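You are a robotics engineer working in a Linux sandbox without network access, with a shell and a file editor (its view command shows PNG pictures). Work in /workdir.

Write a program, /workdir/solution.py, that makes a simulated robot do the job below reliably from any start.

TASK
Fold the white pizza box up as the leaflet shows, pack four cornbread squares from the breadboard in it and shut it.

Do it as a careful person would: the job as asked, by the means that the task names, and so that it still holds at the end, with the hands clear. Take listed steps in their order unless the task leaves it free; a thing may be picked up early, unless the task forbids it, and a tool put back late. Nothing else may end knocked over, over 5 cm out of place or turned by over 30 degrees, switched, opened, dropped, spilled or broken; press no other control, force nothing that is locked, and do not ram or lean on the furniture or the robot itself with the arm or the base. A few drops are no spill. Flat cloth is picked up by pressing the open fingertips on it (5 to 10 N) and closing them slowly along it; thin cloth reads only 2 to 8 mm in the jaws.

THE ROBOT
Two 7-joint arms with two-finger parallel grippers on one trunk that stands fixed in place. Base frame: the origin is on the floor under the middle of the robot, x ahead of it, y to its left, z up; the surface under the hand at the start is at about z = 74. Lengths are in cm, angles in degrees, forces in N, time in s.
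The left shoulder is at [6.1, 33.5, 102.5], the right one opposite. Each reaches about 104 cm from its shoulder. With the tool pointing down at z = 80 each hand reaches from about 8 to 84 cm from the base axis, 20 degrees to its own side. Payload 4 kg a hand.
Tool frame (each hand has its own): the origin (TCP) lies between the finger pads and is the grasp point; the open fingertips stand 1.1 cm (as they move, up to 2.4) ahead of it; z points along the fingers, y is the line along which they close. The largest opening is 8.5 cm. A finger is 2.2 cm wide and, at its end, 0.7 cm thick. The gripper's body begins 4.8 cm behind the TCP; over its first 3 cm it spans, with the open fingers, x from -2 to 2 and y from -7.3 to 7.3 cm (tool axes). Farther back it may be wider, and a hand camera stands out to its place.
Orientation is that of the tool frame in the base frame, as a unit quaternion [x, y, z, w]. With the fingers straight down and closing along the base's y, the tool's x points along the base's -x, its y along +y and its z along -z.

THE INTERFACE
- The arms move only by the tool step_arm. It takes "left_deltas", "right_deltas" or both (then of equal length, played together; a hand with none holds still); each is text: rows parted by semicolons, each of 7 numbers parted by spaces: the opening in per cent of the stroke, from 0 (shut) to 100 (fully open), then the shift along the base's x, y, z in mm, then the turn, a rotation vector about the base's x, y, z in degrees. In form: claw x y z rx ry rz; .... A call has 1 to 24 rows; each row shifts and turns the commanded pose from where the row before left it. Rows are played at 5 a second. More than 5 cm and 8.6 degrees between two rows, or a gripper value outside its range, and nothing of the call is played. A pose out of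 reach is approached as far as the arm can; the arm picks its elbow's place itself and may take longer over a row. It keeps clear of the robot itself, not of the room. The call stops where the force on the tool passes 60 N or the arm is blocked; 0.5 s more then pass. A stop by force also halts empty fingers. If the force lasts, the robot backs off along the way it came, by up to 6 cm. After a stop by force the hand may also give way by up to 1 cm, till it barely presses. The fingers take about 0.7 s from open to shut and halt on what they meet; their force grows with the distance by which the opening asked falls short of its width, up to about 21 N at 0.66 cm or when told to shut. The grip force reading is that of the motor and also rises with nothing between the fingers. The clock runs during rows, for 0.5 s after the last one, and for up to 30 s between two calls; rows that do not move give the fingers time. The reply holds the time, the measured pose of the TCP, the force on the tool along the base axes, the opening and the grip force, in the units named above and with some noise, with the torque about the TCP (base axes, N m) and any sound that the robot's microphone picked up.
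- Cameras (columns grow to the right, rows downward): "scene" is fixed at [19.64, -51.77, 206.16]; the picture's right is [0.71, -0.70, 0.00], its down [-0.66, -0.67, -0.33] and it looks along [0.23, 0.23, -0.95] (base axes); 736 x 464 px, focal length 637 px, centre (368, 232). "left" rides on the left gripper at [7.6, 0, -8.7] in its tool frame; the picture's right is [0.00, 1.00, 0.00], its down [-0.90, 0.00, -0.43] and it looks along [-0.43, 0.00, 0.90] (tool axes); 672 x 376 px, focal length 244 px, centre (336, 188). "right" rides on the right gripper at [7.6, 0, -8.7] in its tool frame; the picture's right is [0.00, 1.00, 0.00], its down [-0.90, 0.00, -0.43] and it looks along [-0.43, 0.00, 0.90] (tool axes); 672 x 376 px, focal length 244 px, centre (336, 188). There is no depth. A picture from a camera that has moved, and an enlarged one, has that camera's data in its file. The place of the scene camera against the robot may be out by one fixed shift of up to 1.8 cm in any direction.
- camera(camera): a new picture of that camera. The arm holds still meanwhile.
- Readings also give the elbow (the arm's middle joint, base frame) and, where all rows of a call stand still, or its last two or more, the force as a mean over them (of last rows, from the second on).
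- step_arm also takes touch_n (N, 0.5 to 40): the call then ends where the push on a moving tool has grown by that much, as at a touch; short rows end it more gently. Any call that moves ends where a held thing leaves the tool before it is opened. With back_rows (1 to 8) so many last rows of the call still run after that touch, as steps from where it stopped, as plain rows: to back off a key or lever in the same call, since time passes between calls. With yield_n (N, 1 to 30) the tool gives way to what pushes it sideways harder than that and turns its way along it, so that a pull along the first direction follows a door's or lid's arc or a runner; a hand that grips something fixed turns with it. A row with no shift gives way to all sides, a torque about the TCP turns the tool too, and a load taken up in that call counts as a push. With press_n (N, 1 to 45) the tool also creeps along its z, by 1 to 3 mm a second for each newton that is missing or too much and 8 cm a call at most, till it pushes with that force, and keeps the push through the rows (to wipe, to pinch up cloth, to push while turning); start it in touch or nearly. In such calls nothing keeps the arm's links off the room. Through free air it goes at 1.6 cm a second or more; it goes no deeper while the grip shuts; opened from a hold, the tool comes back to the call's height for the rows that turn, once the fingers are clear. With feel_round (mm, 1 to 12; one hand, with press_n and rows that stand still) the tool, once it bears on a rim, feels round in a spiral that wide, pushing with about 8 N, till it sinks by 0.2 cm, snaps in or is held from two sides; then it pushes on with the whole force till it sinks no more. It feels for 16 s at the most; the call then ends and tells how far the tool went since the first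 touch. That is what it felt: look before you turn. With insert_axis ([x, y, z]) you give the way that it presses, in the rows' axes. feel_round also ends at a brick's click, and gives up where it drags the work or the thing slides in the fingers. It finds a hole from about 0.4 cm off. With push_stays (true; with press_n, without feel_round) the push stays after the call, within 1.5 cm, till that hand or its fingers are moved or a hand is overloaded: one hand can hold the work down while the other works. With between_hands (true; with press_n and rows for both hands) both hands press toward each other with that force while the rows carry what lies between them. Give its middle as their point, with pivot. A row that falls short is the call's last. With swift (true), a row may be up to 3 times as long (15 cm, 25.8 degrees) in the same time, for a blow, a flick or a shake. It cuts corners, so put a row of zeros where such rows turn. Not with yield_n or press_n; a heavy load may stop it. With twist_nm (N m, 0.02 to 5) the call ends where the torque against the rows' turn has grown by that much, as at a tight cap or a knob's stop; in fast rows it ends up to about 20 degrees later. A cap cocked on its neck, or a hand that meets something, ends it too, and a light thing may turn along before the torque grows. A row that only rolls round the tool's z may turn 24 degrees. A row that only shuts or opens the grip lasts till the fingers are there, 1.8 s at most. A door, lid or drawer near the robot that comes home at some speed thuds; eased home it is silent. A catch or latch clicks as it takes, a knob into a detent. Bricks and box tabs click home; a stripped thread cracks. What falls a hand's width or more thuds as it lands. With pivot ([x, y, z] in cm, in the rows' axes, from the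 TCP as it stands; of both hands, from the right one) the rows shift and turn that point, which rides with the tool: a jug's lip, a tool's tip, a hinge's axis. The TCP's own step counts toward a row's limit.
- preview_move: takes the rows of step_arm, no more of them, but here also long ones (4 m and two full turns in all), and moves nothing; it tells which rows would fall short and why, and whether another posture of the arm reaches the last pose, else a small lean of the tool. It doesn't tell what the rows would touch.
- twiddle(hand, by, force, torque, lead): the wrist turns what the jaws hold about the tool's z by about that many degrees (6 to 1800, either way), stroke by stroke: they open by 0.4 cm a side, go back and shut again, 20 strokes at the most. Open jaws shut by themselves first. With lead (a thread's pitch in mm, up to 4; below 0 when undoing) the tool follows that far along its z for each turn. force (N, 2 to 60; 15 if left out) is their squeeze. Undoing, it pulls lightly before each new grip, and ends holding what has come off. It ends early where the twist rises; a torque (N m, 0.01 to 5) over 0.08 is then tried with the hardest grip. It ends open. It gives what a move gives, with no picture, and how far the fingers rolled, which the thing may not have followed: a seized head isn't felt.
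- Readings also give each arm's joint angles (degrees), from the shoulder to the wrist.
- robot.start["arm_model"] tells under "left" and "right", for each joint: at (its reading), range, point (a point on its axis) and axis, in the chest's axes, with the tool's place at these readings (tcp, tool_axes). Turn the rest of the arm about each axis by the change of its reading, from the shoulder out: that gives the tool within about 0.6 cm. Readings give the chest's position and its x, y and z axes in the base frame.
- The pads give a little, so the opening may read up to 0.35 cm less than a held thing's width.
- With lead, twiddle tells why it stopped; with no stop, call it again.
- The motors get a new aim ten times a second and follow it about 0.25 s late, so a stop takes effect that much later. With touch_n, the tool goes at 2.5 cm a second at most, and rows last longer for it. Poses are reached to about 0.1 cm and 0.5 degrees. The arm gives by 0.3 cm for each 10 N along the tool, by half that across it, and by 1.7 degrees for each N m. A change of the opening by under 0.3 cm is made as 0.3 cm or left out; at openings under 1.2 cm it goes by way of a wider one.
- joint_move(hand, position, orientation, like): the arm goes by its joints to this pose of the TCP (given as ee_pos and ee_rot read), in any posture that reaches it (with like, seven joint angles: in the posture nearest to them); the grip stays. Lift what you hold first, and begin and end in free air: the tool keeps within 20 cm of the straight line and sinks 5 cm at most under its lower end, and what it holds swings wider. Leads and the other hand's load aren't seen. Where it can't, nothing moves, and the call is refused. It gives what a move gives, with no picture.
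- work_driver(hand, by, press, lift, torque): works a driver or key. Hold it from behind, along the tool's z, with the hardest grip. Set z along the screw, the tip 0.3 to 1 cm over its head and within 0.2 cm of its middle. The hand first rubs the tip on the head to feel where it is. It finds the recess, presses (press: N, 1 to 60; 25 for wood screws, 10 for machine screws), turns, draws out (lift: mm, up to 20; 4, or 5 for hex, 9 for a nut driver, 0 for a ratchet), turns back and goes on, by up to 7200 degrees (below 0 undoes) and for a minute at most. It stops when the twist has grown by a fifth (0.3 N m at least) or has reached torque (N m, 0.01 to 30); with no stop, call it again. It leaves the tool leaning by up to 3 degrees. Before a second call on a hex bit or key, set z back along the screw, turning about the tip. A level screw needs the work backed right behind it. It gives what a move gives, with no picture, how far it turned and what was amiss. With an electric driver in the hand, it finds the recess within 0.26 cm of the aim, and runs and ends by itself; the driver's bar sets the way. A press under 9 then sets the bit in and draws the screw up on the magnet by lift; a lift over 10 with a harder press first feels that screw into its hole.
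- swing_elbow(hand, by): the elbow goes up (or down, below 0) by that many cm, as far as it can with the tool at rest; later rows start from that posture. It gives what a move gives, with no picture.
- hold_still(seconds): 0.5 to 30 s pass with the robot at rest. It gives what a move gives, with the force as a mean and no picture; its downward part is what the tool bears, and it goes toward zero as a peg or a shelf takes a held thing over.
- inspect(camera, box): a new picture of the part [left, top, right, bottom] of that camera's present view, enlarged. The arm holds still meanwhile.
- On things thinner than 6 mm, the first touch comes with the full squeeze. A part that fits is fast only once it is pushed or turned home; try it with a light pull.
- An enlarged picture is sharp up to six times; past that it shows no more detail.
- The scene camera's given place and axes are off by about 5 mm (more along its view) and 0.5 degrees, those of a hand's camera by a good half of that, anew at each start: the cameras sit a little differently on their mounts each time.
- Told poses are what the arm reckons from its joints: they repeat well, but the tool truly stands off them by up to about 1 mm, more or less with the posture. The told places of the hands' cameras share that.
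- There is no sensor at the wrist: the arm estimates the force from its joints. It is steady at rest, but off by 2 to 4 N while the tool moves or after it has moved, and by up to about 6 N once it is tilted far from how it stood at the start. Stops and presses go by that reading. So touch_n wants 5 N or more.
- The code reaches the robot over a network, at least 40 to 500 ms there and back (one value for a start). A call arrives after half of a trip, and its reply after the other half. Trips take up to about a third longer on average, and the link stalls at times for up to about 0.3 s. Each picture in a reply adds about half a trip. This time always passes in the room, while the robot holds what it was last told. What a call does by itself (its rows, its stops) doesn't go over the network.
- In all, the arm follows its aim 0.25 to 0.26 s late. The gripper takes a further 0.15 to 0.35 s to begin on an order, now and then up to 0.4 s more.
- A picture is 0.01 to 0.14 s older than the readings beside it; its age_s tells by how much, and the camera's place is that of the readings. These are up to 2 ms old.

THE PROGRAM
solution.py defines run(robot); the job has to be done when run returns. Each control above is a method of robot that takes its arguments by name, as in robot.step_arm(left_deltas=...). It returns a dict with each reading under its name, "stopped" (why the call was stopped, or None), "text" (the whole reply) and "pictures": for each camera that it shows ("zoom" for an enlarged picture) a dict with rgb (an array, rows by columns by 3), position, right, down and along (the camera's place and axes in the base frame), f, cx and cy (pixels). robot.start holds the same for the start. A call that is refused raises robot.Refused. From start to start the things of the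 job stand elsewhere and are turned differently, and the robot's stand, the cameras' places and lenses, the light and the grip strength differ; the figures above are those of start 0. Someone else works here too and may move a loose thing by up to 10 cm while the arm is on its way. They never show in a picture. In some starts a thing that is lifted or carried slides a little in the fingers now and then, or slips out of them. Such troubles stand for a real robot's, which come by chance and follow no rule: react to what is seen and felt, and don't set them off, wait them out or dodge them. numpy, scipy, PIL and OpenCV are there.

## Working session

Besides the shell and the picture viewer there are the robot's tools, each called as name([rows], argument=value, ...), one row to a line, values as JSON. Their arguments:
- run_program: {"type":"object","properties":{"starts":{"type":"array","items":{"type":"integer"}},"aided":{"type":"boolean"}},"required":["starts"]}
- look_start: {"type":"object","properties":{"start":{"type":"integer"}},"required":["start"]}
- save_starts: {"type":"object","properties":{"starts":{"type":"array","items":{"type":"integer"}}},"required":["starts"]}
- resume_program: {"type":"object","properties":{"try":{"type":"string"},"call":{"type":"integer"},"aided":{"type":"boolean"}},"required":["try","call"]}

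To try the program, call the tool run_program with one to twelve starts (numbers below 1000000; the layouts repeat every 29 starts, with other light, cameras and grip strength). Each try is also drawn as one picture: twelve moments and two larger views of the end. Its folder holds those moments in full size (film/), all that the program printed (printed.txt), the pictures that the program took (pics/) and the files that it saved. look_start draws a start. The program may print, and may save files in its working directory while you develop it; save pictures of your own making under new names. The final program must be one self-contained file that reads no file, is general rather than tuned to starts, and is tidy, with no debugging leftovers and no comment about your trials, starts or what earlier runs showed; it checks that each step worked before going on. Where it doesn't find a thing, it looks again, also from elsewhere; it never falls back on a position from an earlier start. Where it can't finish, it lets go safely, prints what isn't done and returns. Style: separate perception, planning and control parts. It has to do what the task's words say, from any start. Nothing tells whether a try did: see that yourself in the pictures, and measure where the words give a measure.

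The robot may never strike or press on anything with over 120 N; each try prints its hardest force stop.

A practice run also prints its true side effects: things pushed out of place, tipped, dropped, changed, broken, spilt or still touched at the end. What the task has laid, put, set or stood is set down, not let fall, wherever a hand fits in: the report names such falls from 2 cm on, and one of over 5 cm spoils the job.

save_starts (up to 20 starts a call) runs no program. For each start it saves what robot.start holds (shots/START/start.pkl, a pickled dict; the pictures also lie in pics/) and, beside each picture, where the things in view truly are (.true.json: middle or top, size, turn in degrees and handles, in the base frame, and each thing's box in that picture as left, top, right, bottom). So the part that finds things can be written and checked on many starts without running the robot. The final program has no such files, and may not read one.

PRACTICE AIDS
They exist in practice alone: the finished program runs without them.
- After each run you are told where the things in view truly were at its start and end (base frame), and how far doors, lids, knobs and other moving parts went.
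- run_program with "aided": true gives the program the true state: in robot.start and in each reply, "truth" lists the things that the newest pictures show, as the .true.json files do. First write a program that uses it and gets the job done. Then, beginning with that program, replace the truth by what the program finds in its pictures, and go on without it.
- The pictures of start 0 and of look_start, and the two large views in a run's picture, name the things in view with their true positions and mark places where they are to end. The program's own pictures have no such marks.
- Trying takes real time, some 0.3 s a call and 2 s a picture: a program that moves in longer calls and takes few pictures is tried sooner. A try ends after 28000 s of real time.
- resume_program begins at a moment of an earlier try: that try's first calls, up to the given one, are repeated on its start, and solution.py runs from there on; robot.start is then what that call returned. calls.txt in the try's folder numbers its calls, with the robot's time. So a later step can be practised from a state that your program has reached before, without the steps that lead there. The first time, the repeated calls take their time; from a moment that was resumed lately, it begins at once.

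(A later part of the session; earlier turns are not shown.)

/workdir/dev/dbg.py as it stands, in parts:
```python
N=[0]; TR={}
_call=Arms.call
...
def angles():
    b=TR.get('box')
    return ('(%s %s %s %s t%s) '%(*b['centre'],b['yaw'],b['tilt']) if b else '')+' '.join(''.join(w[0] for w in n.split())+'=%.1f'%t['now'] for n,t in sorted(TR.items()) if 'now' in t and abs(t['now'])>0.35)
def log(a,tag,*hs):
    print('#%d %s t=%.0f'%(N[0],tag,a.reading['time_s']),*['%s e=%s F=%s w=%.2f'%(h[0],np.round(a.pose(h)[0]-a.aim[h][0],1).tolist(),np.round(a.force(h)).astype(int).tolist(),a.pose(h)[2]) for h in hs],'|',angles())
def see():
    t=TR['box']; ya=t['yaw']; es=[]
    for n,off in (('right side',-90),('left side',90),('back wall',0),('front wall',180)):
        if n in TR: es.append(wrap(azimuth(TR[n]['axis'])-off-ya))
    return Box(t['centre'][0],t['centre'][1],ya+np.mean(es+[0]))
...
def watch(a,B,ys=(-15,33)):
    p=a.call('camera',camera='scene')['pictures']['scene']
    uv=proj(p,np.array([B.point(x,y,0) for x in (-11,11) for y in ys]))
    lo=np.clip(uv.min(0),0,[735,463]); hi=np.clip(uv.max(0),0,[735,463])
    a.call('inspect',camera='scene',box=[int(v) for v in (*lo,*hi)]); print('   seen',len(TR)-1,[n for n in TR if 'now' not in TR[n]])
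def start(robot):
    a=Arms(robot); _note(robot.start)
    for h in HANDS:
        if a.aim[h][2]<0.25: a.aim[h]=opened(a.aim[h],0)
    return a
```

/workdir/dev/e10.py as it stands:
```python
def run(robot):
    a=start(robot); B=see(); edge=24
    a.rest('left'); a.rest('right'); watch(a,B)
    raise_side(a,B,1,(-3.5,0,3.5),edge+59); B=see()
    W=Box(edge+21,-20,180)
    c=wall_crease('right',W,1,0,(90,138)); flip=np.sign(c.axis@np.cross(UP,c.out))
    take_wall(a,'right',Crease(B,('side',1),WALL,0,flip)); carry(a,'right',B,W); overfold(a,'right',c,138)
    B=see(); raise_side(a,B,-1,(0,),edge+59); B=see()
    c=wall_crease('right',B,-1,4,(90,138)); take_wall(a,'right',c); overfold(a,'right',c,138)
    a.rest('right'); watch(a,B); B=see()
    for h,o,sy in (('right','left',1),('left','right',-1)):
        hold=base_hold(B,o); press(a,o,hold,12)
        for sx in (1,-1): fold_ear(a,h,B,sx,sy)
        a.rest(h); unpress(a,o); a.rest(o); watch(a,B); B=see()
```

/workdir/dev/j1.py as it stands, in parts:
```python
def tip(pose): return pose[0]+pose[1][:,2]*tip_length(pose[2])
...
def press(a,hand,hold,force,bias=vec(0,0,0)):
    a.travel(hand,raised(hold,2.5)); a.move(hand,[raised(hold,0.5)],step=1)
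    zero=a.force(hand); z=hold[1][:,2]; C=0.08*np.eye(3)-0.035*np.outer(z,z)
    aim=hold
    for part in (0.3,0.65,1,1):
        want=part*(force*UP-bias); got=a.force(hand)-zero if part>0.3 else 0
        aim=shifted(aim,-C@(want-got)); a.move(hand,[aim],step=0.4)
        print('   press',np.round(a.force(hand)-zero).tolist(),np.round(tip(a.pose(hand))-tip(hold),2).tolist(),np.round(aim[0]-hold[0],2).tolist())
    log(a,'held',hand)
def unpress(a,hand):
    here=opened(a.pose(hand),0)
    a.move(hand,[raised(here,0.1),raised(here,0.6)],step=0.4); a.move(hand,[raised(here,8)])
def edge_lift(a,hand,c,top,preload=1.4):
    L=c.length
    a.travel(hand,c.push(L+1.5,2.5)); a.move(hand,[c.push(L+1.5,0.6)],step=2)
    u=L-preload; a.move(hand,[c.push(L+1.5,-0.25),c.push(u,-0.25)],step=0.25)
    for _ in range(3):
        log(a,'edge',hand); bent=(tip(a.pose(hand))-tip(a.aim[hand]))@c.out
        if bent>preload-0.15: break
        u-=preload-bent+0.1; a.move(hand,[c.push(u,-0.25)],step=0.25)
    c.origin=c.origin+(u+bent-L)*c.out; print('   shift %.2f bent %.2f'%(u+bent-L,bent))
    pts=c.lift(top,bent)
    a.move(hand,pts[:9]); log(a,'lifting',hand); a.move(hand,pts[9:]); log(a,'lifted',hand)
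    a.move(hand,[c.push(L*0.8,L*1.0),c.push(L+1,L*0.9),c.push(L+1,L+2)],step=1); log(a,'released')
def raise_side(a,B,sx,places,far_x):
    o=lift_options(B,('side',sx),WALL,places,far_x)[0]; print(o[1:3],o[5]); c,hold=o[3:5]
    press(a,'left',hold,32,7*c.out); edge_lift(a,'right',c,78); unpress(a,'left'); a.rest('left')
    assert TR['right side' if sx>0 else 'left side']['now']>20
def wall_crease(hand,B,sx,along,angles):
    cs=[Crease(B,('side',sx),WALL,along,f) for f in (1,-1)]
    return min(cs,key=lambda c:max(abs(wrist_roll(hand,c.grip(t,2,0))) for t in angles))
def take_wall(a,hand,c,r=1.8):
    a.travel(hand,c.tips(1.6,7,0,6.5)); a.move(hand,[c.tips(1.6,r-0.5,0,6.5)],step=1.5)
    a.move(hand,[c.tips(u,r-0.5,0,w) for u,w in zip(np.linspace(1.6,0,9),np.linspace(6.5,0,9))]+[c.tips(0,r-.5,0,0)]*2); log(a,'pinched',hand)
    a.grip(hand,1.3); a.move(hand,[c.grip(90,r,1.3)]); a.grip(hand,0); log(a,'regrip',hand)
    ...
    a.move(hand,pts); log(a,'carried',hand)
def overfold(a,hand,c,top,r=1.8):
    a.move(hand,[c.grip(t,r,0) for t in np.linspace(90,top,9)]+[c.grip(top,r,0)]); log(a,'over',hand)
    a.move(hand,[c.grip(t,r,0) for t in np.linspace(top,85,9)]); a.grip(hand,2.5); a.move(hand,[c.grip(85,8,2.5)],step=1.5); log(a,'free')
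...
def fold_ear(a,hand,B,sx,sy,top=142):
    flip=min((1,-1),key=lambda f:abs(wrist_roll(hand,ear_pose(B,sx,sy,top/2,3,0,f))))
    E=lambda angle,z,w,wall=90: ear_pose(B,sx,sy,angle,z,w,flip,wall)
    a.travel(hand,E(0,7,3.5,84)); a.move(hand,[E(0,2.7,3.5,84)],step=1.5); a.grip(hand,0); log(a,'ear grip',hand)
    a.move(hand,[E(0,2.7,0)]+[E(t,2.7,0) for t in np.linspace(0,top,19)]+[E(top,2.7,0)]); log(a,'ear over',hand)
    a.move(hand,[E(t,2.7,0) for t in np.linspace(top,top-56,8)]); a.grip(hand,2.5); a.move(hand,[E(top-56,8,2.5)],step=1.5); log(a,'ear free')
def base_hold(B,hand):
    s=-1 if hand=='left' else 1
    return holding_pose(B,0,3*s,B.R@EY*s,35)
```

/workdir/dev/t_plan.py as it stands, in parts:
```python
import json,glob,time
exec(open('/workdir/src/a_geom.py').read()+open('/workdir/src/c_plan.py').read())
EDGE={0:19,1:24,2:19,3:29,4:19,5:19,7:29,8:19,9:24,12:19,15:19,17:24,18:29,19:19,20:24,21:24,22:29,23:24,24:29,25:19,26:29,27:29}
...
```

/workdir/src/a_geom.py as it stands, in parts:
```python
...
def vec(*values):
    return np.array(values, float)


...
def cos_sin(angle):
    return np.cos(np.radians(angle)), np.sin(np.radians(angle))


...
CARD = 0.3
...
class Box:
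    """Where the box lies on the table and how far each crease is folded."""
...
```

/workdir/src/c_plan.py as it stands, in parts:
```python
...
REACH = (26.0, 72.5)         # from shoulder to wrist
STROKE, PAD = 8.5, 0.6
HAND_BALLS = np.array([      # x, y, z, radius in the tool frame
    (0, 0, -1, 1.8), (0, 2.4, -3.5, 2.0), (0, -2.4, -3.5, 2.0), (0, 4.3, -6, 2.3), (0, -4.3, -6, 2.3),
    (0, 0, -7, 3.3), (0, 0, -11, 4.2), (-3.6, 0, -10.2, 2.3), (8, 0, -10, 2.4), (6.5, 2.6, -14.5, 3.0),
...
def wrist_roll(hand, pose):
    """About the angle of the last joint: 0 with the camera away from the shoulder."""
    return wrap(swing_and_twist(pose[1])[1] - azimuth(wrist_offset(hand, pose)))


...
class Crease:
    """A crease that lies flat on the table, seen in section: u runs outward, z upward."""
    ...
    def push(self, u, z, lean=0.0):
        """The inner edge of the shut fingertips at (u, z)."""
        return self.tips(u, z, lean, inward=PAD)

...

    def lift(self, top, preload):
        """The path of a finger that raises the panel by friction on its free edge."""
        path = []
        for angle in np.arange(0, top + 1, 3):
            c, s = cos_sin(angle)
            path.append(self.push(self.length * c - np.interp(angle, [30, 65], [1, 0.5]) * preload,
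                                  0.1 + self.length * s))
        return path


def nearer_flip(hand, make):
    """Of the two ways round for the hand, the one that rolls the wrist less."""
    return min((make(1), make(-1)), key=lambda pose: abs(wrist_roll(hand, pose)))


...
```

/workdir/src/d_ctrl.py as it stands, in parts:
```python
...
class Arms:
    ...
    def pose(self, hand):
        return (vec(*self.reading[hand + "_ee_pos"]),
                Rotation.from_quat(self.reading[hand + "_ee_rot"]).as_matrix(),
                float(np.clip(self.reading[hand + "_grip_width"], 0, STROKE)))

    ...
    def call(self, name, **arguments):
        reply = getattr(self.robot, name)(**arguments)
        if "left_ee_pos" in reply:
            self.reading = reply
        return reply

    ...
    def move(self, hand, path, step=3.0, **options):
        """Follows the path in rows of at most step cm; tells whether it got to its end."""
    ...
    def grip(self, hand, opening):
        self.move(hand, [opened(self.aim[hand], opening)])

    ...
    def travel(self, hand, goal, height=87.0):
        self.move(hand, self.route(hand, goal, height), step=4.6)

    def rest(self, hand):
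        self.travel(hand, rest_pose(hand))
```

run_program(starts=[1], aided=true)

```text
start 1: the program crashed; ended at 76 s after 33 calls; force stops 0; side effects: none; picture: runs/019_start1/film.png
truly, at the start (base frame, cm): white pizza box middle [60.8, -18.3, 74.1], turned 166.0 degrees; cornbread square middle [68.2, 7.6, 76.5], turned 90.0 degrees; white pizza box inside top [60.7, -18.4, 74.3], turned 166.0 degrees; cornbread square middle [59.3, 15.9, 76.5], turned 91.0 degrees; cornbread square middle [59.0, 7.9, 76.5], turned 87.0 degrees; cornbread square middle [68.5, 15.6, 76.5], turned 85.0 degrees; white pizza box right side middle [50.0, -15.6, 74.1], turned to 0.0 degrees (shut 90.0, open 0.0); white pizza box right back ear middle [47.2, -26.8, 74.1], turned to 0.0 degrees (shut 90.0, open 0.0); white pizza box back wall middle [57.9, -29.5, 74.1], turned to -0.0 degrees (shut 90.0, open 0.0); white pizza box right front ear middle [52.9, -4.2, 74.1], turned to -0.0 degrees (shut 90.0, open 0.0); white pizza box front wall middle [63.6, -7.0, 74.1], turned to -0.0 degrees (shut 90.0, open 0.0); white pizza box right lid wing middle [45.3, -38.2, 74.1], turned to 0.0 degrees (shut 90.0, open 0.0); napkin middle [60.7, 32.2, 75.8], its own corners [[64.8, 34.4, 74.1], [70.3, 28.4, 74.1], [62.2, 23.3, 74.1], [49.6, 41.0, 74.1]], 29% lying open; white pizza box wall top middle [64.3, -4.3, 74.1], turned to -0.0 degrees (shut 90.0, open 0.0); white pizza box left side middle [71.5, -21.0, 74.1], turned to 0.0 degrees (shut 90.0, open 0.0); white pizza box lid middle [55.2, -40.3, 74.1], turned to 0.0 degrees (shut 90.0, open 0.0)
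truly, at the end (base frame, cm): white pizza box middle [64.9, -19.0, 74.2], turned 166.0 degrees; cornbread square middle [68.2, 7.6, 76.5], turned 90.0 degrees; white pizza box inside top [64.9, -19.2, 74.3], turned 166.0 degrees; cornbread square middle [59.3, 15.9, 76.5], turned 91.0 degrees; cornbread square middle [59.0, 7.9, 76.5], turned 87.0 degrees; cornbread square middle [68.5, 15.6, 76.5], turned 85.0 degrees; white pizza box right back ear middle [51.5, -27.5, 75.0], turned to 0.0 degrees (shut 90.0, open 0.0); white pizza box right side middle [54.3, -16.3, 75.0], turned to 20.7 degrees (shut 90.0, open 0.0); white pizza box right lid wing middle [49.4, -38.8, 74.2], turned to 0.0 degrees (shut 90.0, open 0.0); white pizza box right front ear middle [57.3, -4.9, 75.0], turned to -0.0 degrees (shut 90.0, open 0.0); white pizza box back wall middle [62.0, -30.3, 74.2], turned to -0.0 degrees (shut 90.0, open 0.0); white pizza box lid middle [59.3, -41.0, 74.1], turned to -0.0 degrees (shut 90.0, open 0.0); napkin middle [60.7, 32.2, 75.8], its own corners [[64.8, 34.4, 74.1], [70.3, 28.4, 74.1], [62.2, 23.3, 74.1], [49.6, 41.0, 74.1]], 29% lying open; white pizza box front wall middle [67.8, -7.8, 74.2], turned to 0.0 degrees (shut 90.0, open 0.0); breadboard middle [63.7, 11.8, 74.5], turned 88.0 degrees; white pizza box wall top middle [68.5, -5.1, 74.2], turned to 0.0 degrees (shut 90.0, open 0.0)
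truly, parts that move: white pizza box right side turns from 90 (shut) to 0 (open) degrees: 0 at the start, 0 to 25.9 on the way, 20.7 at the end; white pizza box right back ear turns from 90 (shut) to 0 (open) degrees: 0 at the start, 0 to 0 on the way, 0 at the end; white pizza box back wall turns from 90 (shut) to 0 (open) degrees: -0 at the start, -0 to -0 on the way, -0 at the end; white pizza box right front ear turns from 90 (shut) to 0 (open) degrees: -0 at the start, -0 to -0 on the way, -0 at the end; white pizza box front wall turns from 90 (shut) to 0 (open) degrees: -0 at the start, -0 to -0 on the way, 0 at the end; white pizza box right lid wing turns from 90 (shut) to 0 (open) degrees: 0 at the start, 0 to 0 on the way, 0 at the end; white pizza box wall top turns from 90 (shut) to 0 (open) degrees: -0 at the start, -0 to -0 on the way, 0 at the end; white pizza box left side turns from 90 (shut) to 0 (open) degrees: 0 at the start, 0 to 0 on the way, 0 at the end
   seen 12 ['box', 'inside', 'napkin', 'breadboard', 'green t-shirt', 'sq']
(np.float64(5.359794650537452), np.float64(3.6194143611892713)) (0, 11, 0)
   press [-1.0, -2.0, 8.0] [0.06, 0.06, 0.08] [-0.13, 0.2, -0.61]
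   press [2.0, -4.0, 15.0] [0.05, 0.07, 0.07] [-0.51, 0.41, -1.41]
   press [3.0, -5.0, 26.0] [0.04, 0.09, 0.08] [-0.83, 0.58, -2.41]
   press [4.0, -5.0, 29.0] [0.03, 0.1, 0.08] [-1.09, 0.5, -2.73]
#12 held t=24 l e=[1.1, -0.4, 2.8] F=[3, -5, 31] w=0.00 | (60.8 -18.3 74.1 166.0 t0) 
#15 edge t=32 r e=[-1.1, 0.4, 0.2] F=[-17, 2, 5] w=0.00 | (60.8 -18.3 74.1 166.0 t0) 
   shift -0.14 bent 1.26
#16 lifting t=35 r e=[-1.2, 0.4, -0.2] F=[-14, 4, -3] w=0.00 | (60.8 -18.3 74.1 166.0 t0) rs=23.1
#17 lifted t=39 r e=[-0.1, 0.1, 0.1] F=[0, 0, -2] w=0.00 | (60.8 -18.3 74.1 166.0 t0) rs=22.3
#18 released t=41 | (60.8 -18.3 74.1 166.0 t0) rs=22.3
#25 pinched t=60 r e=[-0.0, 0.0, 0.5] F=[-3, 1, 4] w=1.00 | (64.6 -18.9 74.1 166.0 t0) rs=25.9
#28 regrip t=65 r e=[-0.1, -0.0, 0.1] F=[-1, 1, -1] w=0.00 | (64.9 -19.0 74.1 166.0 t0) rs=21.2
#29 carried t=68 r e=[-0.1, -0.1, 0.1] F=[-1, 0, -2] w=0.00 | (64.9 -19.0 74.2 166.0 t0) rs=20.7
#30 over t=70 r e=[-0.1, 0.0, 0.1] F=[0, -1, -2] w=0.00 | (64.9 -19.0 74.2 166.0 t0) rs=20.7
#33 free t=76 | (64.9 -19.0 74.2 166.0 t0) rs=20.7
Traceback (most recent call last):
  File "solution.py", line 463, in run
    B=see(); raise_side(a,B,-1,(0,),edge+59); B=see()
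             ~~~~~~~~~~^^^^^^^^^^^^^^^^^^^^^
  File "solution.py", line 425, in raise_side
    o=lift_options(B,('side',sx),WALL,places,far_x)[0]; print(o[1:3],o[5]); c,hold=o[3:5]
      ~~~~~~~~~~~~~~~~~~~~~~~~~~~~~~~~~~~~~~~~~~~~~^^^
IndexError: list index out of range
```

```bash
cd /workdir && cat $(ls -d runs/*|tail -1)/printed.txt | cut -c1-200 | head -40
```

```text
   seen 12 ['box', 'inside', 'napkin', 'breadboard', 'green t-shirt', 'sq']
(np.float64(5.359794650537452), np.float64(3.6194143611892713)) (0, 11, 0)
   press [-1.0, -2.0, 8.0] [0.06, 0.06, 0.08] [-0.13, 0.2, -0.61]
   press [2.0, -4.0, 15.0] [0.05, 0.07, 0.07] [-0.51, 0.41, -1.41]
   press [3.0, -5.0, 26.0] [0.04, 0.09, 0.08] [-0.83, 0.58, -2.41]
   press [4.0, -5.0, 29.0] [0.03, 0.1, 0.08] [-1.09, 0.5, -2.73]
#12 held t=24 l e=[1.1, -0.4, 2.8] F=[3, -5, 31] w=0.00 | (60.8 -18.3 74.1 166.0 t0) 
#15 edge t=32 r e=[-1.1, 0.4, 0.2] F=[-17, 2, 5] w=0.00 | (60.8 -18.3 74.1 166.0 t0) 
   shift -0.14 bent 1.26
#16 lifting t=35 r e=[-1.2, 0.4, -0.2] F=[-14, 4, -3] w=0.00 | (60.8 -18.3 74.1 166.0 t0) rs=23.1
#17 lifted t=39 r e=[-0.1, 0.1, 0.1] F=[0, 0, -2] w=0.00 | (60.8 -18.3 74.1 166.0 t0) rs=22.3
#18 released t=41 | (60.8 -18.3 74.1 166.0 t0) rs=22.3
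#25 pinched t=60 r e=[-0.0, 0.0, 0.5] F=[-3, 1, 4] w=1.00 | (64.6 -18.9 74.1 166.0 t0) rs=25.9
#28 regrip t=65 r e=[-0.1, -0.0, 0.1] F=[-1, 1, -1] w=0.00 | (64.9 -19.0 74.1 166.0 t0) rs=21.2
#29 carried t=68 r e=[-0.1, -0.1, 0.1] F=[-1, 0, -2] w=0.00 | (64.9 -19.0 74.2 166.0 t0) rs=20.7
#30 over t=70 r e=[-0.1, 0.0, 0.1] F=[0, -1, -2] w=0.00 | (64.9 -19.0 74.2 166.0 t0) rs=20.7
#33 free t=76 | (64.9 -19.0 74.2 166.0 t0) rs=20.7
Traceback (most recent call last):
  File "solution.py", line 463, in run
    B=see(); raise_side(a,B,-1,(0,),edge+59); B=see()
             ~~~~~~~~~~^^^^^^^^^^^^^^^^^^^^^
  File "solution.py", line 425, in raise_side
    o=lift_options(B,('side',sx),WALL,places,far_x)[0]; print(o[1:3],o[5]); c,hold=o[3:5]
      ~~~~~~~~~~~~~~~~~~~~~~~~~~~~~~~~~~~~~~~~~~~~~^^^
IndexError: list index out of range
```

```bash
cd /workdir && python3 - <<'E'
s=open('src/c_plan.py').read()
a=s.index('    def lift(self'); z=s.index('def nearer_flip')
s=s[:a]+'''    def on_edge(self, angle, thrust, spring):
        """A finger that bears on the free edge with the thrust and carries it against its spring."""
        c, s = cos_sin(angle)
        force = thrust * vec(c, s) + spring * vec(s, -c)
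        place = vec(self.length * c + 0.1 * s, CARD / 2 + self.length * s - 0.1 * c)
        return self.push(*(place - GIVE * force))


'''+s[z:]
s=s.replace("STROKE, PAD = 8.5, 0.6\n","STROKE, PAD = 8.5, 0.6\nGIVE = vec(0.082, 0.05)      # cm per N by which an upright hand gives sideways and upward\n")
open('src/c_plan.py','w').write(s)
s=open('dev/j1.py').read()
a=s.index("    pts=c.lift(top,bent)"); z=s.index('def raise_side(')
s=s[:a]+'''    P=bent/GIVE[0]; pts=[c.on_edge(t,P,min(4.4,t/6)) for t in np.arange(0,top+1,3)]
    for k in range(0,len(pts),10): a.move(hand,pts[k:k+10]); log(a,'lifting',hand)
    a.move(hand,[c.on_edge(top-35*u,P*(1-u),4.4*(1-u)) for u in np.linspace(0,1,8)]+[c.push(L+1,L+2)],step=1); log(a,'released')
'''+s[z:]
s=s.replace("edge_lift(a,'right',c,78)","edge_lift(a,'right',c,87)").replace("['now']>20","['now']>30").replace("C=0.08*np.eye(3)-0.035*np.outer(z,z)","C=0.11*np.eye(3)-0.05*np.outer(z,z)")
s=s.replace("        print('   press'","        0 and print('   press'")
open('dev/j1.py','w').write(s)
E
./mk src/a_geom.py src/c_plan.py src/d_ctrl.py dev/dbg.py dev/j1.py dev/e10.py
```

```text
(no output)
```

run_program(starts=[1], aided=true)

```text
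start 1: the program crashed; ended at 82 s after 35 calls; force stops 0; side effects: none; picture: runs/020_start1/film.png
truly, at the start (base frame, cm): white pizza box middle [60.8, -18.3, 74.1], turned 166.0 degrees; cornbread square middle [68.2, 7.6, 76.5], turned 90.0 degrees; white pizza box inside top [60.7, -18.4, 74.3], turned 166.0 degrees; cornbread square middle [59.3, 15.9, 76.5], turned 91.0 degrees; cornbread square middle [59.0, 7.9, 76.5], turned 87.0 degrees; cornbread square middle [68.5, 15.6, 76.5], turned 85.0 degrees; white pizza box right side middle [50.0, -15.6, 74.1], turned to 0.0 degrees (shut 90.0, open 0.0); white pizza box right back ear middle [47.2, -26.8, 74.1], turned to 0.0 degrees (shut 90.0, open 0.0); white pizza box back wall middle [57.9, -29.5, 74.1], turned to -0.0 degrees (shut 90.0, open 0.0); white pizza box right front ear middle [52.9, -4.2, 74.1], turned to -0.0 degrees (shut 90.0, open 0.0); white pizza box front wall middle [63.6, -7.0, 74.1], turned to -0.0 degrees (shut 90.0, open 0.0); white pizza box right lid wing middle [45.3, -38.2, 74.1], turned to 0.0 degrees (shut 90.0, open 0.0); napkin middle [60.7, 32.2, 75.8], its own corners [[64.8, 34.4, 74.1], [70.3, 28.4, 74.1], [62.2, 23.3, 74.1], [49.6, 41.0, 74.1]], 29% lying open; white pizza box wall top middle [64.3, -4.3, 74.1], turned to -0.0 degrees (shut 90.0, open 0.0); white pizza box left side middle [71.5, -21.0, 74.1], turned to 0.0 degrees (shut 90.0, open 0.0); white pizza box lid middle [55.2, -40.3, 74.1], turned to 0.0 degrees (shut 90.0, open 0.0)
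truly, at the end (base frame, cm): white pizza box middle [45.0, -19.9, 74.2], turned 180.0 degrees; cornbread square middle [68.2, 7.6, 76.5], turned 90.0 degrees; white pizza box inside top [45.0, -20.0, 74.3], turned 180.0 degrees; cornbread square middle [59.3, 15.9, 76.5], turned 91.0 degrees; cornbread square middle [59.0, 7.9, 76.5], turned 87.0 degrees; cornbread square middle [68.5, 15.6, 76.5], turned 85.0 degrees; white pizza box right side middle [35.5, -19.8, 76.5], turned to 70.6 degrees (shut 90.0, open 0.0); white pizza box right back ear middle [35.5, -31.4, 76.4], turned to -1.2 degrees (shut 90.0, open 0.0); white pizza box right front ear middle [35.5, -8.1, 76.4], turned to -1.2 degrees (shut 90.0, open 0.0); white pizza box front wall middle [45.0, -8.2, 74.2], turned to 0.0 degrees (shut 90.0, open 0.0); white pizza box back wall middle [45.0, -31.5, 74.2], turned to -0.0 degrees (shut 90.0, open 0.0); white pizza box left side middle [56.1, -19.9, 74.2], turned to 0.1 degrees (shut 90.0, open 0.0); white pizza box wall top middle [45.0, -5.4, 74.2], turned to -0.0 degrees (shut 90.0, open 0.0); white pizza box inner wall middle [45.0, -2.7, 74.2], turned to 0.0 degrees (shut 90.0, open 0.0); white pizza box left front ear middle [56.1, -8.1, 74.2], turned to 0.0 degrees (shut 90.0, open 0.0); white pizza box left back ear middle [56.1, -31.5, 74.2], turned to 0.0 degrees (shut 90.0, open 0.0)
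truly, parts that move: white pizza box right side turns from 90 (shut) to 0 (open) degrees: 0 at the start, 0 to 137 on the way, 70.6 at the end; white pizza box right back ear turns from 90 (shut) to 0 (open) degrees: 0 at the start, -2.2 to 0 on the way, -1.2 at the end; white pizza box back wall turns from 90 (shut) to 0 (open) degrees: -0 at the start, -0 to -0 on the way, -0 at the end; white pizza box right front ear turns from 90 (shut) to 0 (open) degrees: -0 at the start, -2.1 to -0 on the way, -1.2 at the end; white pizza box front wall turns from 90 (shut) to 0 (open) degrees: -0 at the start, -0 to 0.1 on the way, 0 at the end; white pizza box right lid wing turns from 90 (shut) to 0 (open) degrees: 0 at the start, 0 to 0 on the way, 0 at the end; white pizza box wall top turns from 90 (shut) to 0 (open) degrees: -0 at the start, -0 to -0 on the way, -0 at the end; white pizza box left side turns from 90 (shut) to 0 (open) degrees: 0 at the start, 0 to 0.2 on the way, 0.1 at the end
   seen 12 ['box', 'inside', 'napkin', 'breadboard', 'green t-shirt', 'sq']
(np.float64(5.359794650537452), np.float64(3.6194143611892713)) (0, 11, 0)
#12 held t=24 l e=[1.3, -0.2, 2.9] F=[5, -4, 32] w=0.00 | (60.8 -18.3 74.1 166.0 t0) 
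#15 edge t=32 r e=[-1.1, 0.4, 0.2] F=[-17, 4, 6] w=0.00 | (60.7 -18.3 74.1 166.0 t0) 
   shift -0.13 bent 1.27
#16 lifting t=35 r e=[-1.2, 0.4, -0.2] F=[-15, 3, -3] w=0.00 | (60.8 -18.3 74.1 166.0 t0) rs=24.5
#17 lifting t=37 r e=[-0.8, 0.3, 0.4] F=[-14, 2, 6] w=0.00 | (60.8 -18.3 74.1 166.0 t0) rs=57.6
#18 lifting t=40 r e=[-0.3, 0.2, 0.1] F=[-4, 2, 2] w=0.00 | (60.8 -18.3 74.1 166.0 t0) rs=90.0
#19 released t=44 | (60.8 -18.3 74.1 166.0 t0) rs=44.2
#26 pinched t=64 r e=[0.4, 0.0, 0.8] F=[1, 0, 10] w=0.32 | (61.3 -18.1 74.1 166.0 t0) rs=87.5
#29 regrip t=67 r e=[0.0, -0.0, 0.4] F=[0, 1, 3] w=0.28 | (60.9 -18.1 74.1 166.0 t0) rs=88.8
#30 carried t=70 r e=[0.1, 0.1, 0.3] F=[2, 0, 3] w=0.28 | (45.2 -19.7 74.1 180.0 t0) rs=88.5
#31 over t=73 r e=[-0.1, 0.0, 0.3] F=[0, 1, 1] w=0.28 | (44.8 -19.8 74.1 -180.0 t0) rbe=-2.2 rfe=-2.1 rs=137.0
#34 free t=79 | (45.0 -19.9 74.2 180.0 t0) rbe=-1.2 rfe=-1.2 rs=70.6
(np.float64(4.79876254649494), np.float64(15.8450796488072)) (0, 11, 0)
   #35 left hand out of reach, approached as far as the arm can: row 14 (row 14: the arm would meet the other arm; short by 0.8 cm and 0.0 degrees)
Traceback (most recent call last):
  File "solution.py", line 462, in run
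    B=see(); raise_side(a,B,-1,(0,),edge+59); B=see()
             ~~~~~~~~~~^^^^^^^^^^^^^^^^^^^^^
  File "solution.py", line 425, in raise_side
    press(a,'left',hold,32,7*c.out); edge_lift(a,'right',c,87); unpress(a,'left'); a.rest('left')
    ~~~~~^^^^^^^^^^^^^^^^^^^^^^^^^^
  File "solution.py", line 400, in press
    a.travel(hand,raised(hold,2.5)); a.move(hand,[raised(hold,0.5)],step=1)
    ~~~~~~~~^^^^^^^^^^^^^^^^^^^^^^^
  File "solution.py", line 350, in travel
    self.move(hand, self.route(hand, goal, height), step=4.6)
    ~~~~~~~~~^^^^^^^^^^^^^^^^^^^^^^^^^^^^^^^^^^^^^^^^^^^^^^^^
  File "solution.py", line 338, in move
    raise Trouble("the %s hand was stopped (%s)" % (hand, reply["stopped"] or "out of reach"))
<run_path>.Trouble: the left hand was stopped (out of reach)
```

```bash
cd /workdir && cat > dev/e11.py <<'E'
def run(robot):
    a=start(robot); W=Box(45,-20,180); h='right'; r=1.8
    c=wall_crease(h,W,1,0,(90,138))
    def free(top):
        a.move(h,[c.grip(t,r,0) for t in np.linspace(top,85,9)]); a.grip(h,4); log(a,'free'); a.grip(h,0)
    def over(top): a.move(h,[c.grip(t,r,0) for t in np.linspace(85,top,9)]); log(a,'over',h)
    a.call('hold_still',seconds=5); free(138)
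    over(138); a.call('hold_still',seconds=25); free(138)
    over(138); free(138)
    over(138); free(138)
    over(145); free(145)
    over(150); a.move(h,[c.grip(t,r,0) for t in np.linspace(150,85,9)]); a.grip(h,3);  a.move(h,[c.grip(85,8,3)],step=1.5); log(a,'free')
E
./mk src/a_geom.py src/c_plan.py src/d_ctrl.py dev/dbg.py dev/j1.py dev/e11.py
```

```text
(no output)
```

resume_program(try="020_start1", call=31, aided=true)

```text
start 1: the program ran to its end; ended at 151 s after 25 calls; force stops 0; side effects: none; picture: runs/021_start1/film.png
truly, at the start (base frame, cm): white pizza box middle [60.8, -18.3, 74.1], turned 166.0 degrees; cornbread square middle [68.2, 7.6, 76.5], turned 90.0 degrees; white pizza box inside top [60.7, -18.4, 74.3], turned 166.0 degrees; cornbread square middle [59.3, 15.9, 76.5], turned 91.0 degrees; cornbread square middle [59.0, 7.9, 76.5], turned 87.0 degrees; cornbread square middle [68.5, 15.6, 76.5], turned 85.0 degrees; white pizza box right side middle [50.0, -15.6, 74.1], turned to 0.0 degrees (shut 90.0, open 0.0); white pizza box right back ear middle [47.2, -26.8, 74.1], turned to 0.0 degrees (shut 90.0, open 0.0); white pizza box back wall middle [57.9, -29.5, 74.1], turned to -0.0 degrees (shut 90.0, open 0.0); white pizza box right front ear middle [52.9, -4.2, 74.1], turned to -0.0 degrees (shut 90.0, open 0.0); white pizza box front wall middle [63.6, -7.0, 74.1], turned to -0.0 degrees (shut 90.0, open 0.0); white pizza box right lid wing middle [45.3, -38.2, 74.1], turned to 0.0 degrees (shut 90.0, open 0.0); napkin middle [60.7, 32.2, 75.8], its own corners [[64.8, 34.4, 74.1], [70.3, 28.4, 74.1], [62.2, 23.3, 74.1], [49.6, 41.0, 74.1]], 29% lying open; white pizza box wall top middle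 [64.3, -4.3, 74.1], turned to -0.0 degrees (shut 90.0, open 0.0); white pizza box left side middle [71.5, -21.0, 74.1], turned to 0.0 degrees (shut 90.0, open 0.0); white pizza box lid middle [55.2, -40.3, 74.1], turned to 0.0 degrees (shut 90.0, open 0.0)
truly, at the end (base frame, cm): white pizza box middle [45.0, -20.0, 74.2], turned 180.0 degrees; cornbread square middle [68.2, 7.6, 76.5], turned 90.0 degrees; white pizza box inside top [45.0, -20.2, 74.3], turned 180.0 degrees; cornbread square middle [59.3, 15.9, 76.5], turned 91.0 degrees; cornbread square middle [59.0, 7.9, 76.5], turned 87.0 degrees; cornbread square middle [68.5, 15.6, 76.5], turned 85.0 degrees; white pizza box right side middle [36.1, -20.0, 76.6], turned to 83.7 degrees (shut 90.0, open 0.0); white pizza box right back ear middle [36.0, -31.6, 76.6], turned to -0.8 degrees (shut 90.0, open 0.0); white pizza box right front ear middle [36.1, -8.2, 76.6], turned to -0.8 degrees (shut 90.0, open 0.0); white pizza box back wall middle [44.9, -31.7, 74.2], turned to -0.0 degrees (shut 90.0, open 0.0); white pizza box front wall middle [45.0, -8.4, 74.2], turned to 0.0 degrees (shut 90.0, open 0.0); white pizza box wall top middle [45.1, -5.6, 74.2], turned to 0.0 degrees (shut 90.0, open 0.0); white pizza box inner wall middle [45.1, -2.9, 74.2], turned to 0.0 degrees (shut 90.0, open 0.0); white pizza box left side middle [56.1, -20.1, 74.2], turned to 0.1 degrees (shut 90.0, open 0.0); white pizza box right lid wing middle [34.8, -43.0, 74.2], turned to 0.0 degrees (shut 90.0, open 0.0); white pizza box left back ear middle [56.0, -31.7, 74.2], turned to 0.1 degrees (shut 90.0, open 0.0)
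truly, parts that move: white pizza box right side turns from 90 (shut) to 0 (open) degrees: 0 at the start, 0 to 141.9 on the way, 83.7 at the end; white pizza box right back ear turns from 90 (shut) to 0 (open) degrees: 0 at the start, -6.9 to 0 on the way, -0.8 at the end; white pizza box back wall turns from 90 (shut) to 0 (open) degrees: -0 at the start, -0 to -0 on the way, -0 at the end; white pizza box right front ear turns from 90 (shut) to 0 (open) degrees: -0 at the start, -6.8 to -0 on the way, -0.8 at the end; white pizza box front wall turns from 90 (shut) to 0 (open) degrees: -0 at the start, -0 to 0.1 on the way, 0 at the end; white pizza box right lid wing turns from 90 (shut) to 0 (open) degrees: 0 at the start, 0 to 0 on the way, 0 at the end; white pizza box wall top turns from 90 (shut) to 0 (open) degrees: -0 at the start, -0 to -0 on the way, 0 at the end; white pizza box left side turns from 90 (shut) to 0 (open) degrees: 0 at the start, 0 to 0.2 on the way, 0.1 at the end
#3 free t=83 | (44.8 -19.9 74.2 180.0 t0) rbe=-1.0 rfe=-1.0 rs=80.0
#5 over t=87 r e=[0.1, -0.0, 0.2] F=[2, 1, 6] w=0.28 | (44.9 -19.9 74.1 180.0 t0) rbe=-2.6 rfe=-2.6 rs=137.6
#8 free t=117 | (44.9 -20.0 74.2 180.0 t0) rbe=-0.9 rfe=-1.0 rs=82.2
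#10 over t=121 r e=[0.1, 0.0, 0.2] F=[0, 0, 6] w=0.28 | (44.9 -20.0 74.1 -180.0 t0) rbe=-2.5 rfe=-2.5 rs=137.6
#12 free t=125 | (44.9 -20.0 74.2 180.0 t0) rbe=-1.1 rfe=-1.1 rs=82.2
#14 over t=129 r e=[0.1, -0.0, 0.2] F=[2, 0, 7] w=0.28 | (44.9 -20.0 74.1 180.0 t0) rbe=-2.6 rfe=-2.6 rs=137.7
#16 free t=133 | (44.9 -20.1 74.2 180.0 t0) rbe=-1.0 rfe=-1.1 rs=82.2
#18 over t=137 r e=[-0.0, 0.0, 0.3] F=[-1, -1, 10] w=0.40 | (44.9 -20.0 74.1 -180.0 t0) rbe=-5.7 rfe=-5.6 rs=141.1
#20 free t=142 | (44.9 -20.0 74.2 180.0 t0) rbe=-0.9 rfe=-0.8 rs=83.0
#22 over t=145 r e=[0.0, 0.0, 0.5] F=[0, -1, 14] w=0.60 | (45.1 -20.1 74.1 180.0 t0) rbe=-6.9 rfe=-6.8 rs=141.9
#25 free t=151 | (45.0 -20.0 74.2 180.0 t0) rbe=-0.8 rfe=-0.8 rs=83.7
```

```bash
cd /workdir
python3 - <<'E'
s=open('dev/j1.py').read()
s=s.replace("def take_wall(a,hand,c,r=1.8):","def take_wall(a,hand,c,r=2.3):").replace("r-0.5","1.5").replace("r-.5","1.5")
s=s.replace("def overfold(a,hand,c,top,r=1.8):","def overfold(a,hand,c,top,r=2.3):")
s=s.replace("+[c.grip(top,r,0)]); log(a,'over',hand)","); a.call('hold_still',seconds=6); log(a,'over',hand)")
s=s.replace("+[E(top,2.7,0)]); log(a,'ear over',hand)","); a.call('hold_still',seconds=6); log(a,'ear over',hand)")
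s=s.replace("    press(a,'left',hold,32","    a.rest('right'); press(a,'left',hold,32")
s=s[:s.index('def edge_lift')]+'''def find_edge(a,hand,c,preload):
    L=c.length
    a.travel(hand,c.push(L+1.5,2.5)); a.move(hand,[c.push(L+1.5,0.6)],step=2)
    u=L-preload; a.move(hand,[c.push(L+1.5,-0.25),c.push(u,-0.25)],step=0.25)
    for _ in range(3):
        log(a,'edge',hand); bent=(tip(a.pose(hand))-tip(a.aim[hand]))@c.out
        if bent>preload-0.15: break
        u-=preload-bent+0.1; a.move(hand,[c.push(u,-0.25)],step=0.25)
    print('   shift %.2f bent %.2f'%(u+bent-L,bent)); c.origin=c.origin+np.clip(u+bent-L,-0.8,0.8)*c.out
    return bent/GIVE[0]
def edge_lift(a,hand,c,top,preload=1.4):
    L=c.length; P=find_edge(a,hand,c,preload)
    a.move(hand,[c.on_edge(t,P,min(4.4,t/6)) for t in np.arange(0,top+1,3)]); log(a,'lifted',hand)
    a.move(hand,[c.on_edge(top-35*u,P*(1-u),4.4*(1-u)) for u in np.linspace(0,1,8)]+[c.push(L+1,L+2)],step=1); log(a,'released')
'''+s[s.index('def raise_side'):]
s+='''
def front_point(a1,bend,r):
    """(u,z) on the outer face of the inner wall, and its outward normal."""
    d=lambda t: vec(*cos_sin(t))
    n=d(a1+bend-90)
    return vec(0,0.15)+4.92*d(a1)+0.64*d(a1+bend/2)+r*d(a1+bend)+0.15*n,n
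def front_crease(B,hand='left'):
    return min((Crease(B,'front',10.14,0,f) for f in (1,-1)),key=lambda c:abs(wrist_roll(hand,c.push(5,0))))
def front_start(a,c,top=24,preload=0.75,hand='left'):
    P=find_edge(a,hand,c,preload); L=c.length
    pts=[c.on_edge(t,P,min(2,t/10)) for t in np.arange(0,top+1,1.5)]
    for k in range(0,len(pts),6): a.move(hand,pts[k:k+6]); log(a,'lifting',hand)
    a.call('hold_still',seconds=4); log(a,'held',hand)
    a.move(hand,[c.on_edge(top*(1-0.6*u),P*(1-u),0) for u in np.linspace(0,1,8)]+[c.push(L+1.5,3)],step=1); log(a,'released')
'''
open('dev/j1.py','w').write(s)
E
cat > dev/e12.py <<'E'
def run(robot):
    a=start(robot); edge=24
    a.rest('right'); watch(a,see())
    B=see(); raise_side(a,B,-1,(0,),edge+59); B=see()
    c=wall_crease('right',B,-1,-4,(90,138)); take_wall(a,'right',c); overfold(a,'right',c,138)
    a.rest('right'); B=see()
    for h,o,sy in (('right','left',1),('left','right',-1)):
        hold=base_hold(B,o); press(a,o,hold,12)
        for sx in (1,-1): fold_ear(a,h,B,sx,sy)
        a.rest(h); unpress(a,o); a.rest(o); B=see()
    c=front_crease(B); press(a,'right',base_hold(B,'right'),25,5*c.out)
    front_start(a,c)
E
./mk src/a_geom.py src/c_plan.py src/d_ctrl.py dev/dbg.py dev/j1.py dev/e12.py
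```

```text
(no output)
```

resume_program(try="020_start1", call=34, aided=true)

```text
start 1: the program ran to its end; ended at 312 s after 98 calls; force stops 0; side effects: pizza is still touched; picture: runs/022_start1/film.png
truly, at the start (base frame, cm): white pizza box middle [60.8, -18.3, 74.1], turned 166.0 degrees; cornbread square middle [68.2, 7.6, 76.5], turned 90.0 degrees; white pizza box inside top [60.7, -18.4, 74.3], turned 166.0 degrees; cornbread square middle [59.3, 15.9, 76.5], turned 91.0 degrees; cornbread square middle [59.0, 7.9, 76.5], turned 87.0 degrees; cornbread square middle [68.5, 15.6, 76.5], turned 85.0 degrees; white pizza box right side middle [50.0, -15.6, 74.1], turned to 0.0 degrees (shut 90.0, open 0.0); white pizza box right back ear middle [47.2, -26.8, 74.1], turned to 0.0 degrees (shut 90.0, open 0.0); white pizza box back wall middle [57.9, -29.5, 74.1], turned to -0.0 degrees (shut 90.0, open 0.0); white pizza box right front ear middle [52.9, -4.2, 74.1], turned to -0.0 degrees (shut 90.0, open 0.0); white pizza box front wall middle [63.6, -7.0, 74.1], turned to -0.0 degrees (shut 90.0, open 0.0); white pizza box right lid wing middle [45.3, -38.2, 74.1], turned to 0.0 degrees (shut 90.0, open 0.0); napkin middle [60.7, 32.2, 75.8], its own corners [[64.8, 34.4, 74.1], [70.3, 28.4, 74.1], [62.2, 23.3, 74.1], [49.6, 41.0, 74.1]], 29% lying open; white pizza box wall top middle [64.3, -4.3, 74.1], turned to -0.0 degrees (shut 90.0, open 0.0); white pizza box left side middle [71.5, -21.0, 74.1], turned to 0.0 degrees (shut 90.0, open 0.0); white pizza box lid middle [55.2, -40.3, 74.1], turned to 0.0 degrees (shut 90.0, open 0.0)
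truly, at the end (base frame, cm): white pizza box middle [44.9, -19.8, 74.1], turned 180.0 degrees; cornbread square middle [68.2, 7.6, 76.5], turned 90.0 degrees; white pizza box inside top [44.9, -20.0, 74.3], turned 180.0 degrees; cornbread square middle [59.3, 15.9, 76.5], turned 91.0 degrees; cornbread square middle [59.0, 7.9, 76.5], turned 87.0 degrees; cornbread square middle [68.5, 15.6, 76.5], turned 85.0 degrees; white pizza box inner wall middle [45.0, -2.7, 74.2], turned to 0.4 degrees (shut 90.0, open 0.0); white pizza box left back ear middle [51.2, -29.0, 77.0], turned to 83.3 degrees (shut 90.0, open 0.0); white pizza box back wall middle [44.8, -31.5, 74.1], turned to 0.0 degrees (shut 90.0, open 0.0); white pizza box wall top middle [44.9, -5.4, 74.2], turned to 0.2 degrees (shut 90.0, open 0.0); white pizza box right back ear middle [38.0, -29.0, 77.4], turned to 82.7 degrees (shut 90.0, open 0.0); white pizza box left side middle [53.9, -19.9, 76.6], turned to 80.7 degrees (shut 90.0, open 0.0); white pizza box right side middle [35.4, -19.8, 76.5], turned to 70.9 degrees (shut 90.0, open 0.0); white pizza box front wall middle [44.9, -8.2, 74.2], turned to 0.0 degrees (shut 90.0, open 0.0); white pizza box left front ear middle [51.1, -10.7, 77.0], turned to 83.5 degrees (shut 90.0, open 0.0); white pizza box right front ear middle [38.2, -10.6, 77.4], turned to 81.8 degrees (shut 90.0, open 0.0)
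truly, parts that move: white pizza box right side turns from 90 (shut) to 0 (open) degrees: 0 at the start, 0 to 137 on the way, 70.9 at the end; white pizza box right back ear turns from 90 (shut) to 0 (open) degrees: 0 at the start, -2.2 to 141.5 on the way, 82.7 at the end; white pizza box back wall turns from 90 (shut) to 0 (open) degrees: -0 at the start, -0 to -0 on the way, 0 at the end; white pizza box right front ear turns from 90 (shut) to 0 (open) degrees: -0 at the start, -2.1 to 139.5 on the way, 81.8 at the end; white pizza box front wall turns from 90 (shut) to 0 (open) degrees: -0 at the start, -0 to 11.5 on the way, 0 at the end; white pizza box right lid wing turns from 90 (shut) to 0 (open) degrees: 0 at the start, 0 to 0.1 on the way, 0.1 at the end; white pizza box wall top turns from 90 (shut) to 0 (open) degrees: -0 at the start, -0 to 13.3 on the way, 0.2 at the end; white pizza box left side turns from 90 (shut) to 0 (open) degrees: 0 at the start, 0 to 137.2 on the way, 80.7 at the end
9.7 74.1 -179.0 t0) lbe=-1.1 lfe=-1.1 ls=80.2 rbe=141.2 rfe=-1.1 rs=88.8
#46 ear free t=187 | (45.0 -19.8 74.1 -179.0 t0) lbe=-1.1 lfe=-1.1 ls=80.2 rbe=82.8 rfe=-1.1 rs=70.7
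#49 ear grip t=194 r e=[-0.0, 0.0, -0.0] F=[3, 0, 0] w=0.32 | (44.9 -19.8 74.1 -180.0 t0) lbe=0.9 lfe=-1.1 ls=84.6 rfe=-1.1 rs=70.7
#51 ear over t=205 r e=[-0.1, 0.3, -0.1] F=[-4, 3, -3] w=0.28 | (44.9 -20.0 74.2 180.0 t0) lbe=142.0 lfe=-1.1 ls=89.0 rbe=82.7 rfe=-1.1 rs=70.7
#54 ear free t=210 | (45.0 -19.9 74.1 -180.0 t0) lbe=83.3 lfe=-1.1 ls=80.5 rbe=82.7 rfe=-1.1 rs=70.7
#64 held t=228 r e=[0.2, 0.0, 0.4] F=[0, 0, 5] w=0.00 | (45.0 -19.9 74.1 -180.0 t0) lbe=83.3 lfe=-1.1 ls=80.5 rbe=82.7 rfe=-1.1 rs=70.7
#67 ear grip t=235 l e=[-0.0, 0.0, -0.0] F=[-3, 0, 1] w=0.28 | (45.0 -19.9 74.1 -180.0 t0) lbe=83.3 lfe=-1.1 ls=80.5 rbe=82.7 rs=83.7
#69 ear over t=246 l e=[0.3, 0.2, -0.1] F=[2, 4, -4] w=0.32 | (45.0 -19.9 74.1 179.0 t0) lbe=83.3 lfe=-1.1 ls=80.4 rbe=82.7 rfe=139.5 rs=89.1
#72 ear free t=251 | (44.9 -19.9 74.1 180.0 t0) lbe=83.3 lfe=-1.1 ls=80.4 rbe=82.7 rfe=81.8 rs=70.9
#75 ear grip t=257 l e=[0.0, -0.0, 0.0] F=[-2, 0, 0] w=0.28 | (44.9 -19.9 74.1 180.0 t0) lbe=83.3 lfe=0.4 ls=83.0 rbe=82.7 rfe=81.8 rs=70.9
#77 ear over t=268 l e=[-0.0, -0.0, -0.1] F=[-1, 1, -4] w=0.28 | (44.9 -19.9 74.1 180.0 t0) lbe=83.3 lfe=142.3 ls=89.7 rbe=82.7 rfe=81.8 rs=70.9
#80 ear free t=273 | (45.0 -19.9 74.1 180.0 t0) lbe=83.3 lfe=83.5 ls=80.7 rbe=82.7 rfe=81.8 rs=70.9
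#90 held t=292 r e=[0.5, -0.3, 1.0] F=[5, -5, 19] w=0.00 | (45.0 -19.8 74.1 180.0 t0) lbe=83.3 lfe=83.5 ls=80.7 rbe=82.7 rfe=81.8 rs=70.9
#93 edge t=299 l e=[0.3, 0.8, 0.2] F=[1, 12, 6] w=0.00 | (44.9 -19.8 74.1 180.0 t0) lbe=83.3 lfe=83.5 ls=80.7 rbe=82.7 rfe=81.8 rs=70.9
   shift 0.07 bent 0.82
#94 lifting t=301 l e=[0.2, 0.7, -0.1] F=[0, 10, -2] w=0.00 | (44.9 -19.8 74.1 180.0 t0) fw=2.8 iw=4.3 lbe=83.3 lfe=83.5 ls=80.7 rbe=82.7 rfe=81.8 rs=70.9 wt=4.6
#95 lifting t=303 l e=[0.2, 0.6, -0.1] F=[0, 8, 0] w=0.00 | (44.9 -19.8 74.1 180.0 t0) fw=6.6 iw=9.2 lbe=83.3 lfe=83.5 ls=80.7 rbe=82.7 rfe=81.8 rs=70.9 wt=9.8
#96 lifting t=305 l e=[0.2, 0.5, -0.1] F=[0, 9, -2] w=0.00 | (44.9 -19.8 74.1 180.0 t0) fw=11.3 iw=12.3 lbe=83.3 lfe=83.5 ls=80.7 rbe=82.7 rfe=81.8 rs=70.9 wt=13.2
#97 held t=309 l e=[0.2, 0.5, -0.0] F=[0, 9, -2] w=0.00 | (44.9 -19.8 74.1 180.0 t0) fw=11.5 iw=12.3 lbe=83.3 lfe=83.5 ls=80.7 rbe=82.7 rfe=81.8 rs=70.9 wt=13.3
#98 released t=312 | (44.9 -19.8 74.1 180.0 t0) iw=0.4 lbe=83.3 lfe=83.5 ls=80.7 rbe=82.7 rfe=81.8 rs=70.9
```

```bash
cd /workdir && cat >> dev/j1.py <<'E'
def front_raise(a,c,top=90,preload=0.75,hand='left'):
    P=find_edge(a,hand,c,preload); L=c.length
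    pts=[c.on_edge(t,P+t/20,min(2,t/10)) for t in np.arange(0,top+1,2)]
    for k in range(0,len(pts),8): a.move(hand,pts[k:k+8]); log(a,'lifting %d'%(2*k+14),hand)
    a.call('hold_still',seconds=4); log(a,'held',hand)
    a.move(hand,[c.on_edge(top*(1-0.4*u),(P+top/20)*(1-u),0) for u in np.linspace(0,1,8)]+[c.push(L+1.5,11)],step=1); log(a,'released')
E
sed -i "s/if 'now' in t and abs(t\['now'\])>0.35)/if 'now' in t and abs(t['now'])>0.35 and not any(k in n for k in MUTE))/; s/^N=\[0\]; TR={}/N=[0]; TR={}; MUTE=[]/" dev/dbg.py
cat > dev/e13.py <<'E'
def run(robot):
    a=start(robot); B=see(); MUTE.extend(['back ear'])
    c=front_crease(B); front_raise(a,c,110)
E
./mk src/a_geom.py src/c_plan.py src/d_ctrl.py dev/dbg.py dev/j1.py dev/e13.py; tail -3 runs/022_start1/calls.txt
```

```text
130 304.6 s step_arm
131 309.2 s hold_still
132 312.0 s step_arm
```

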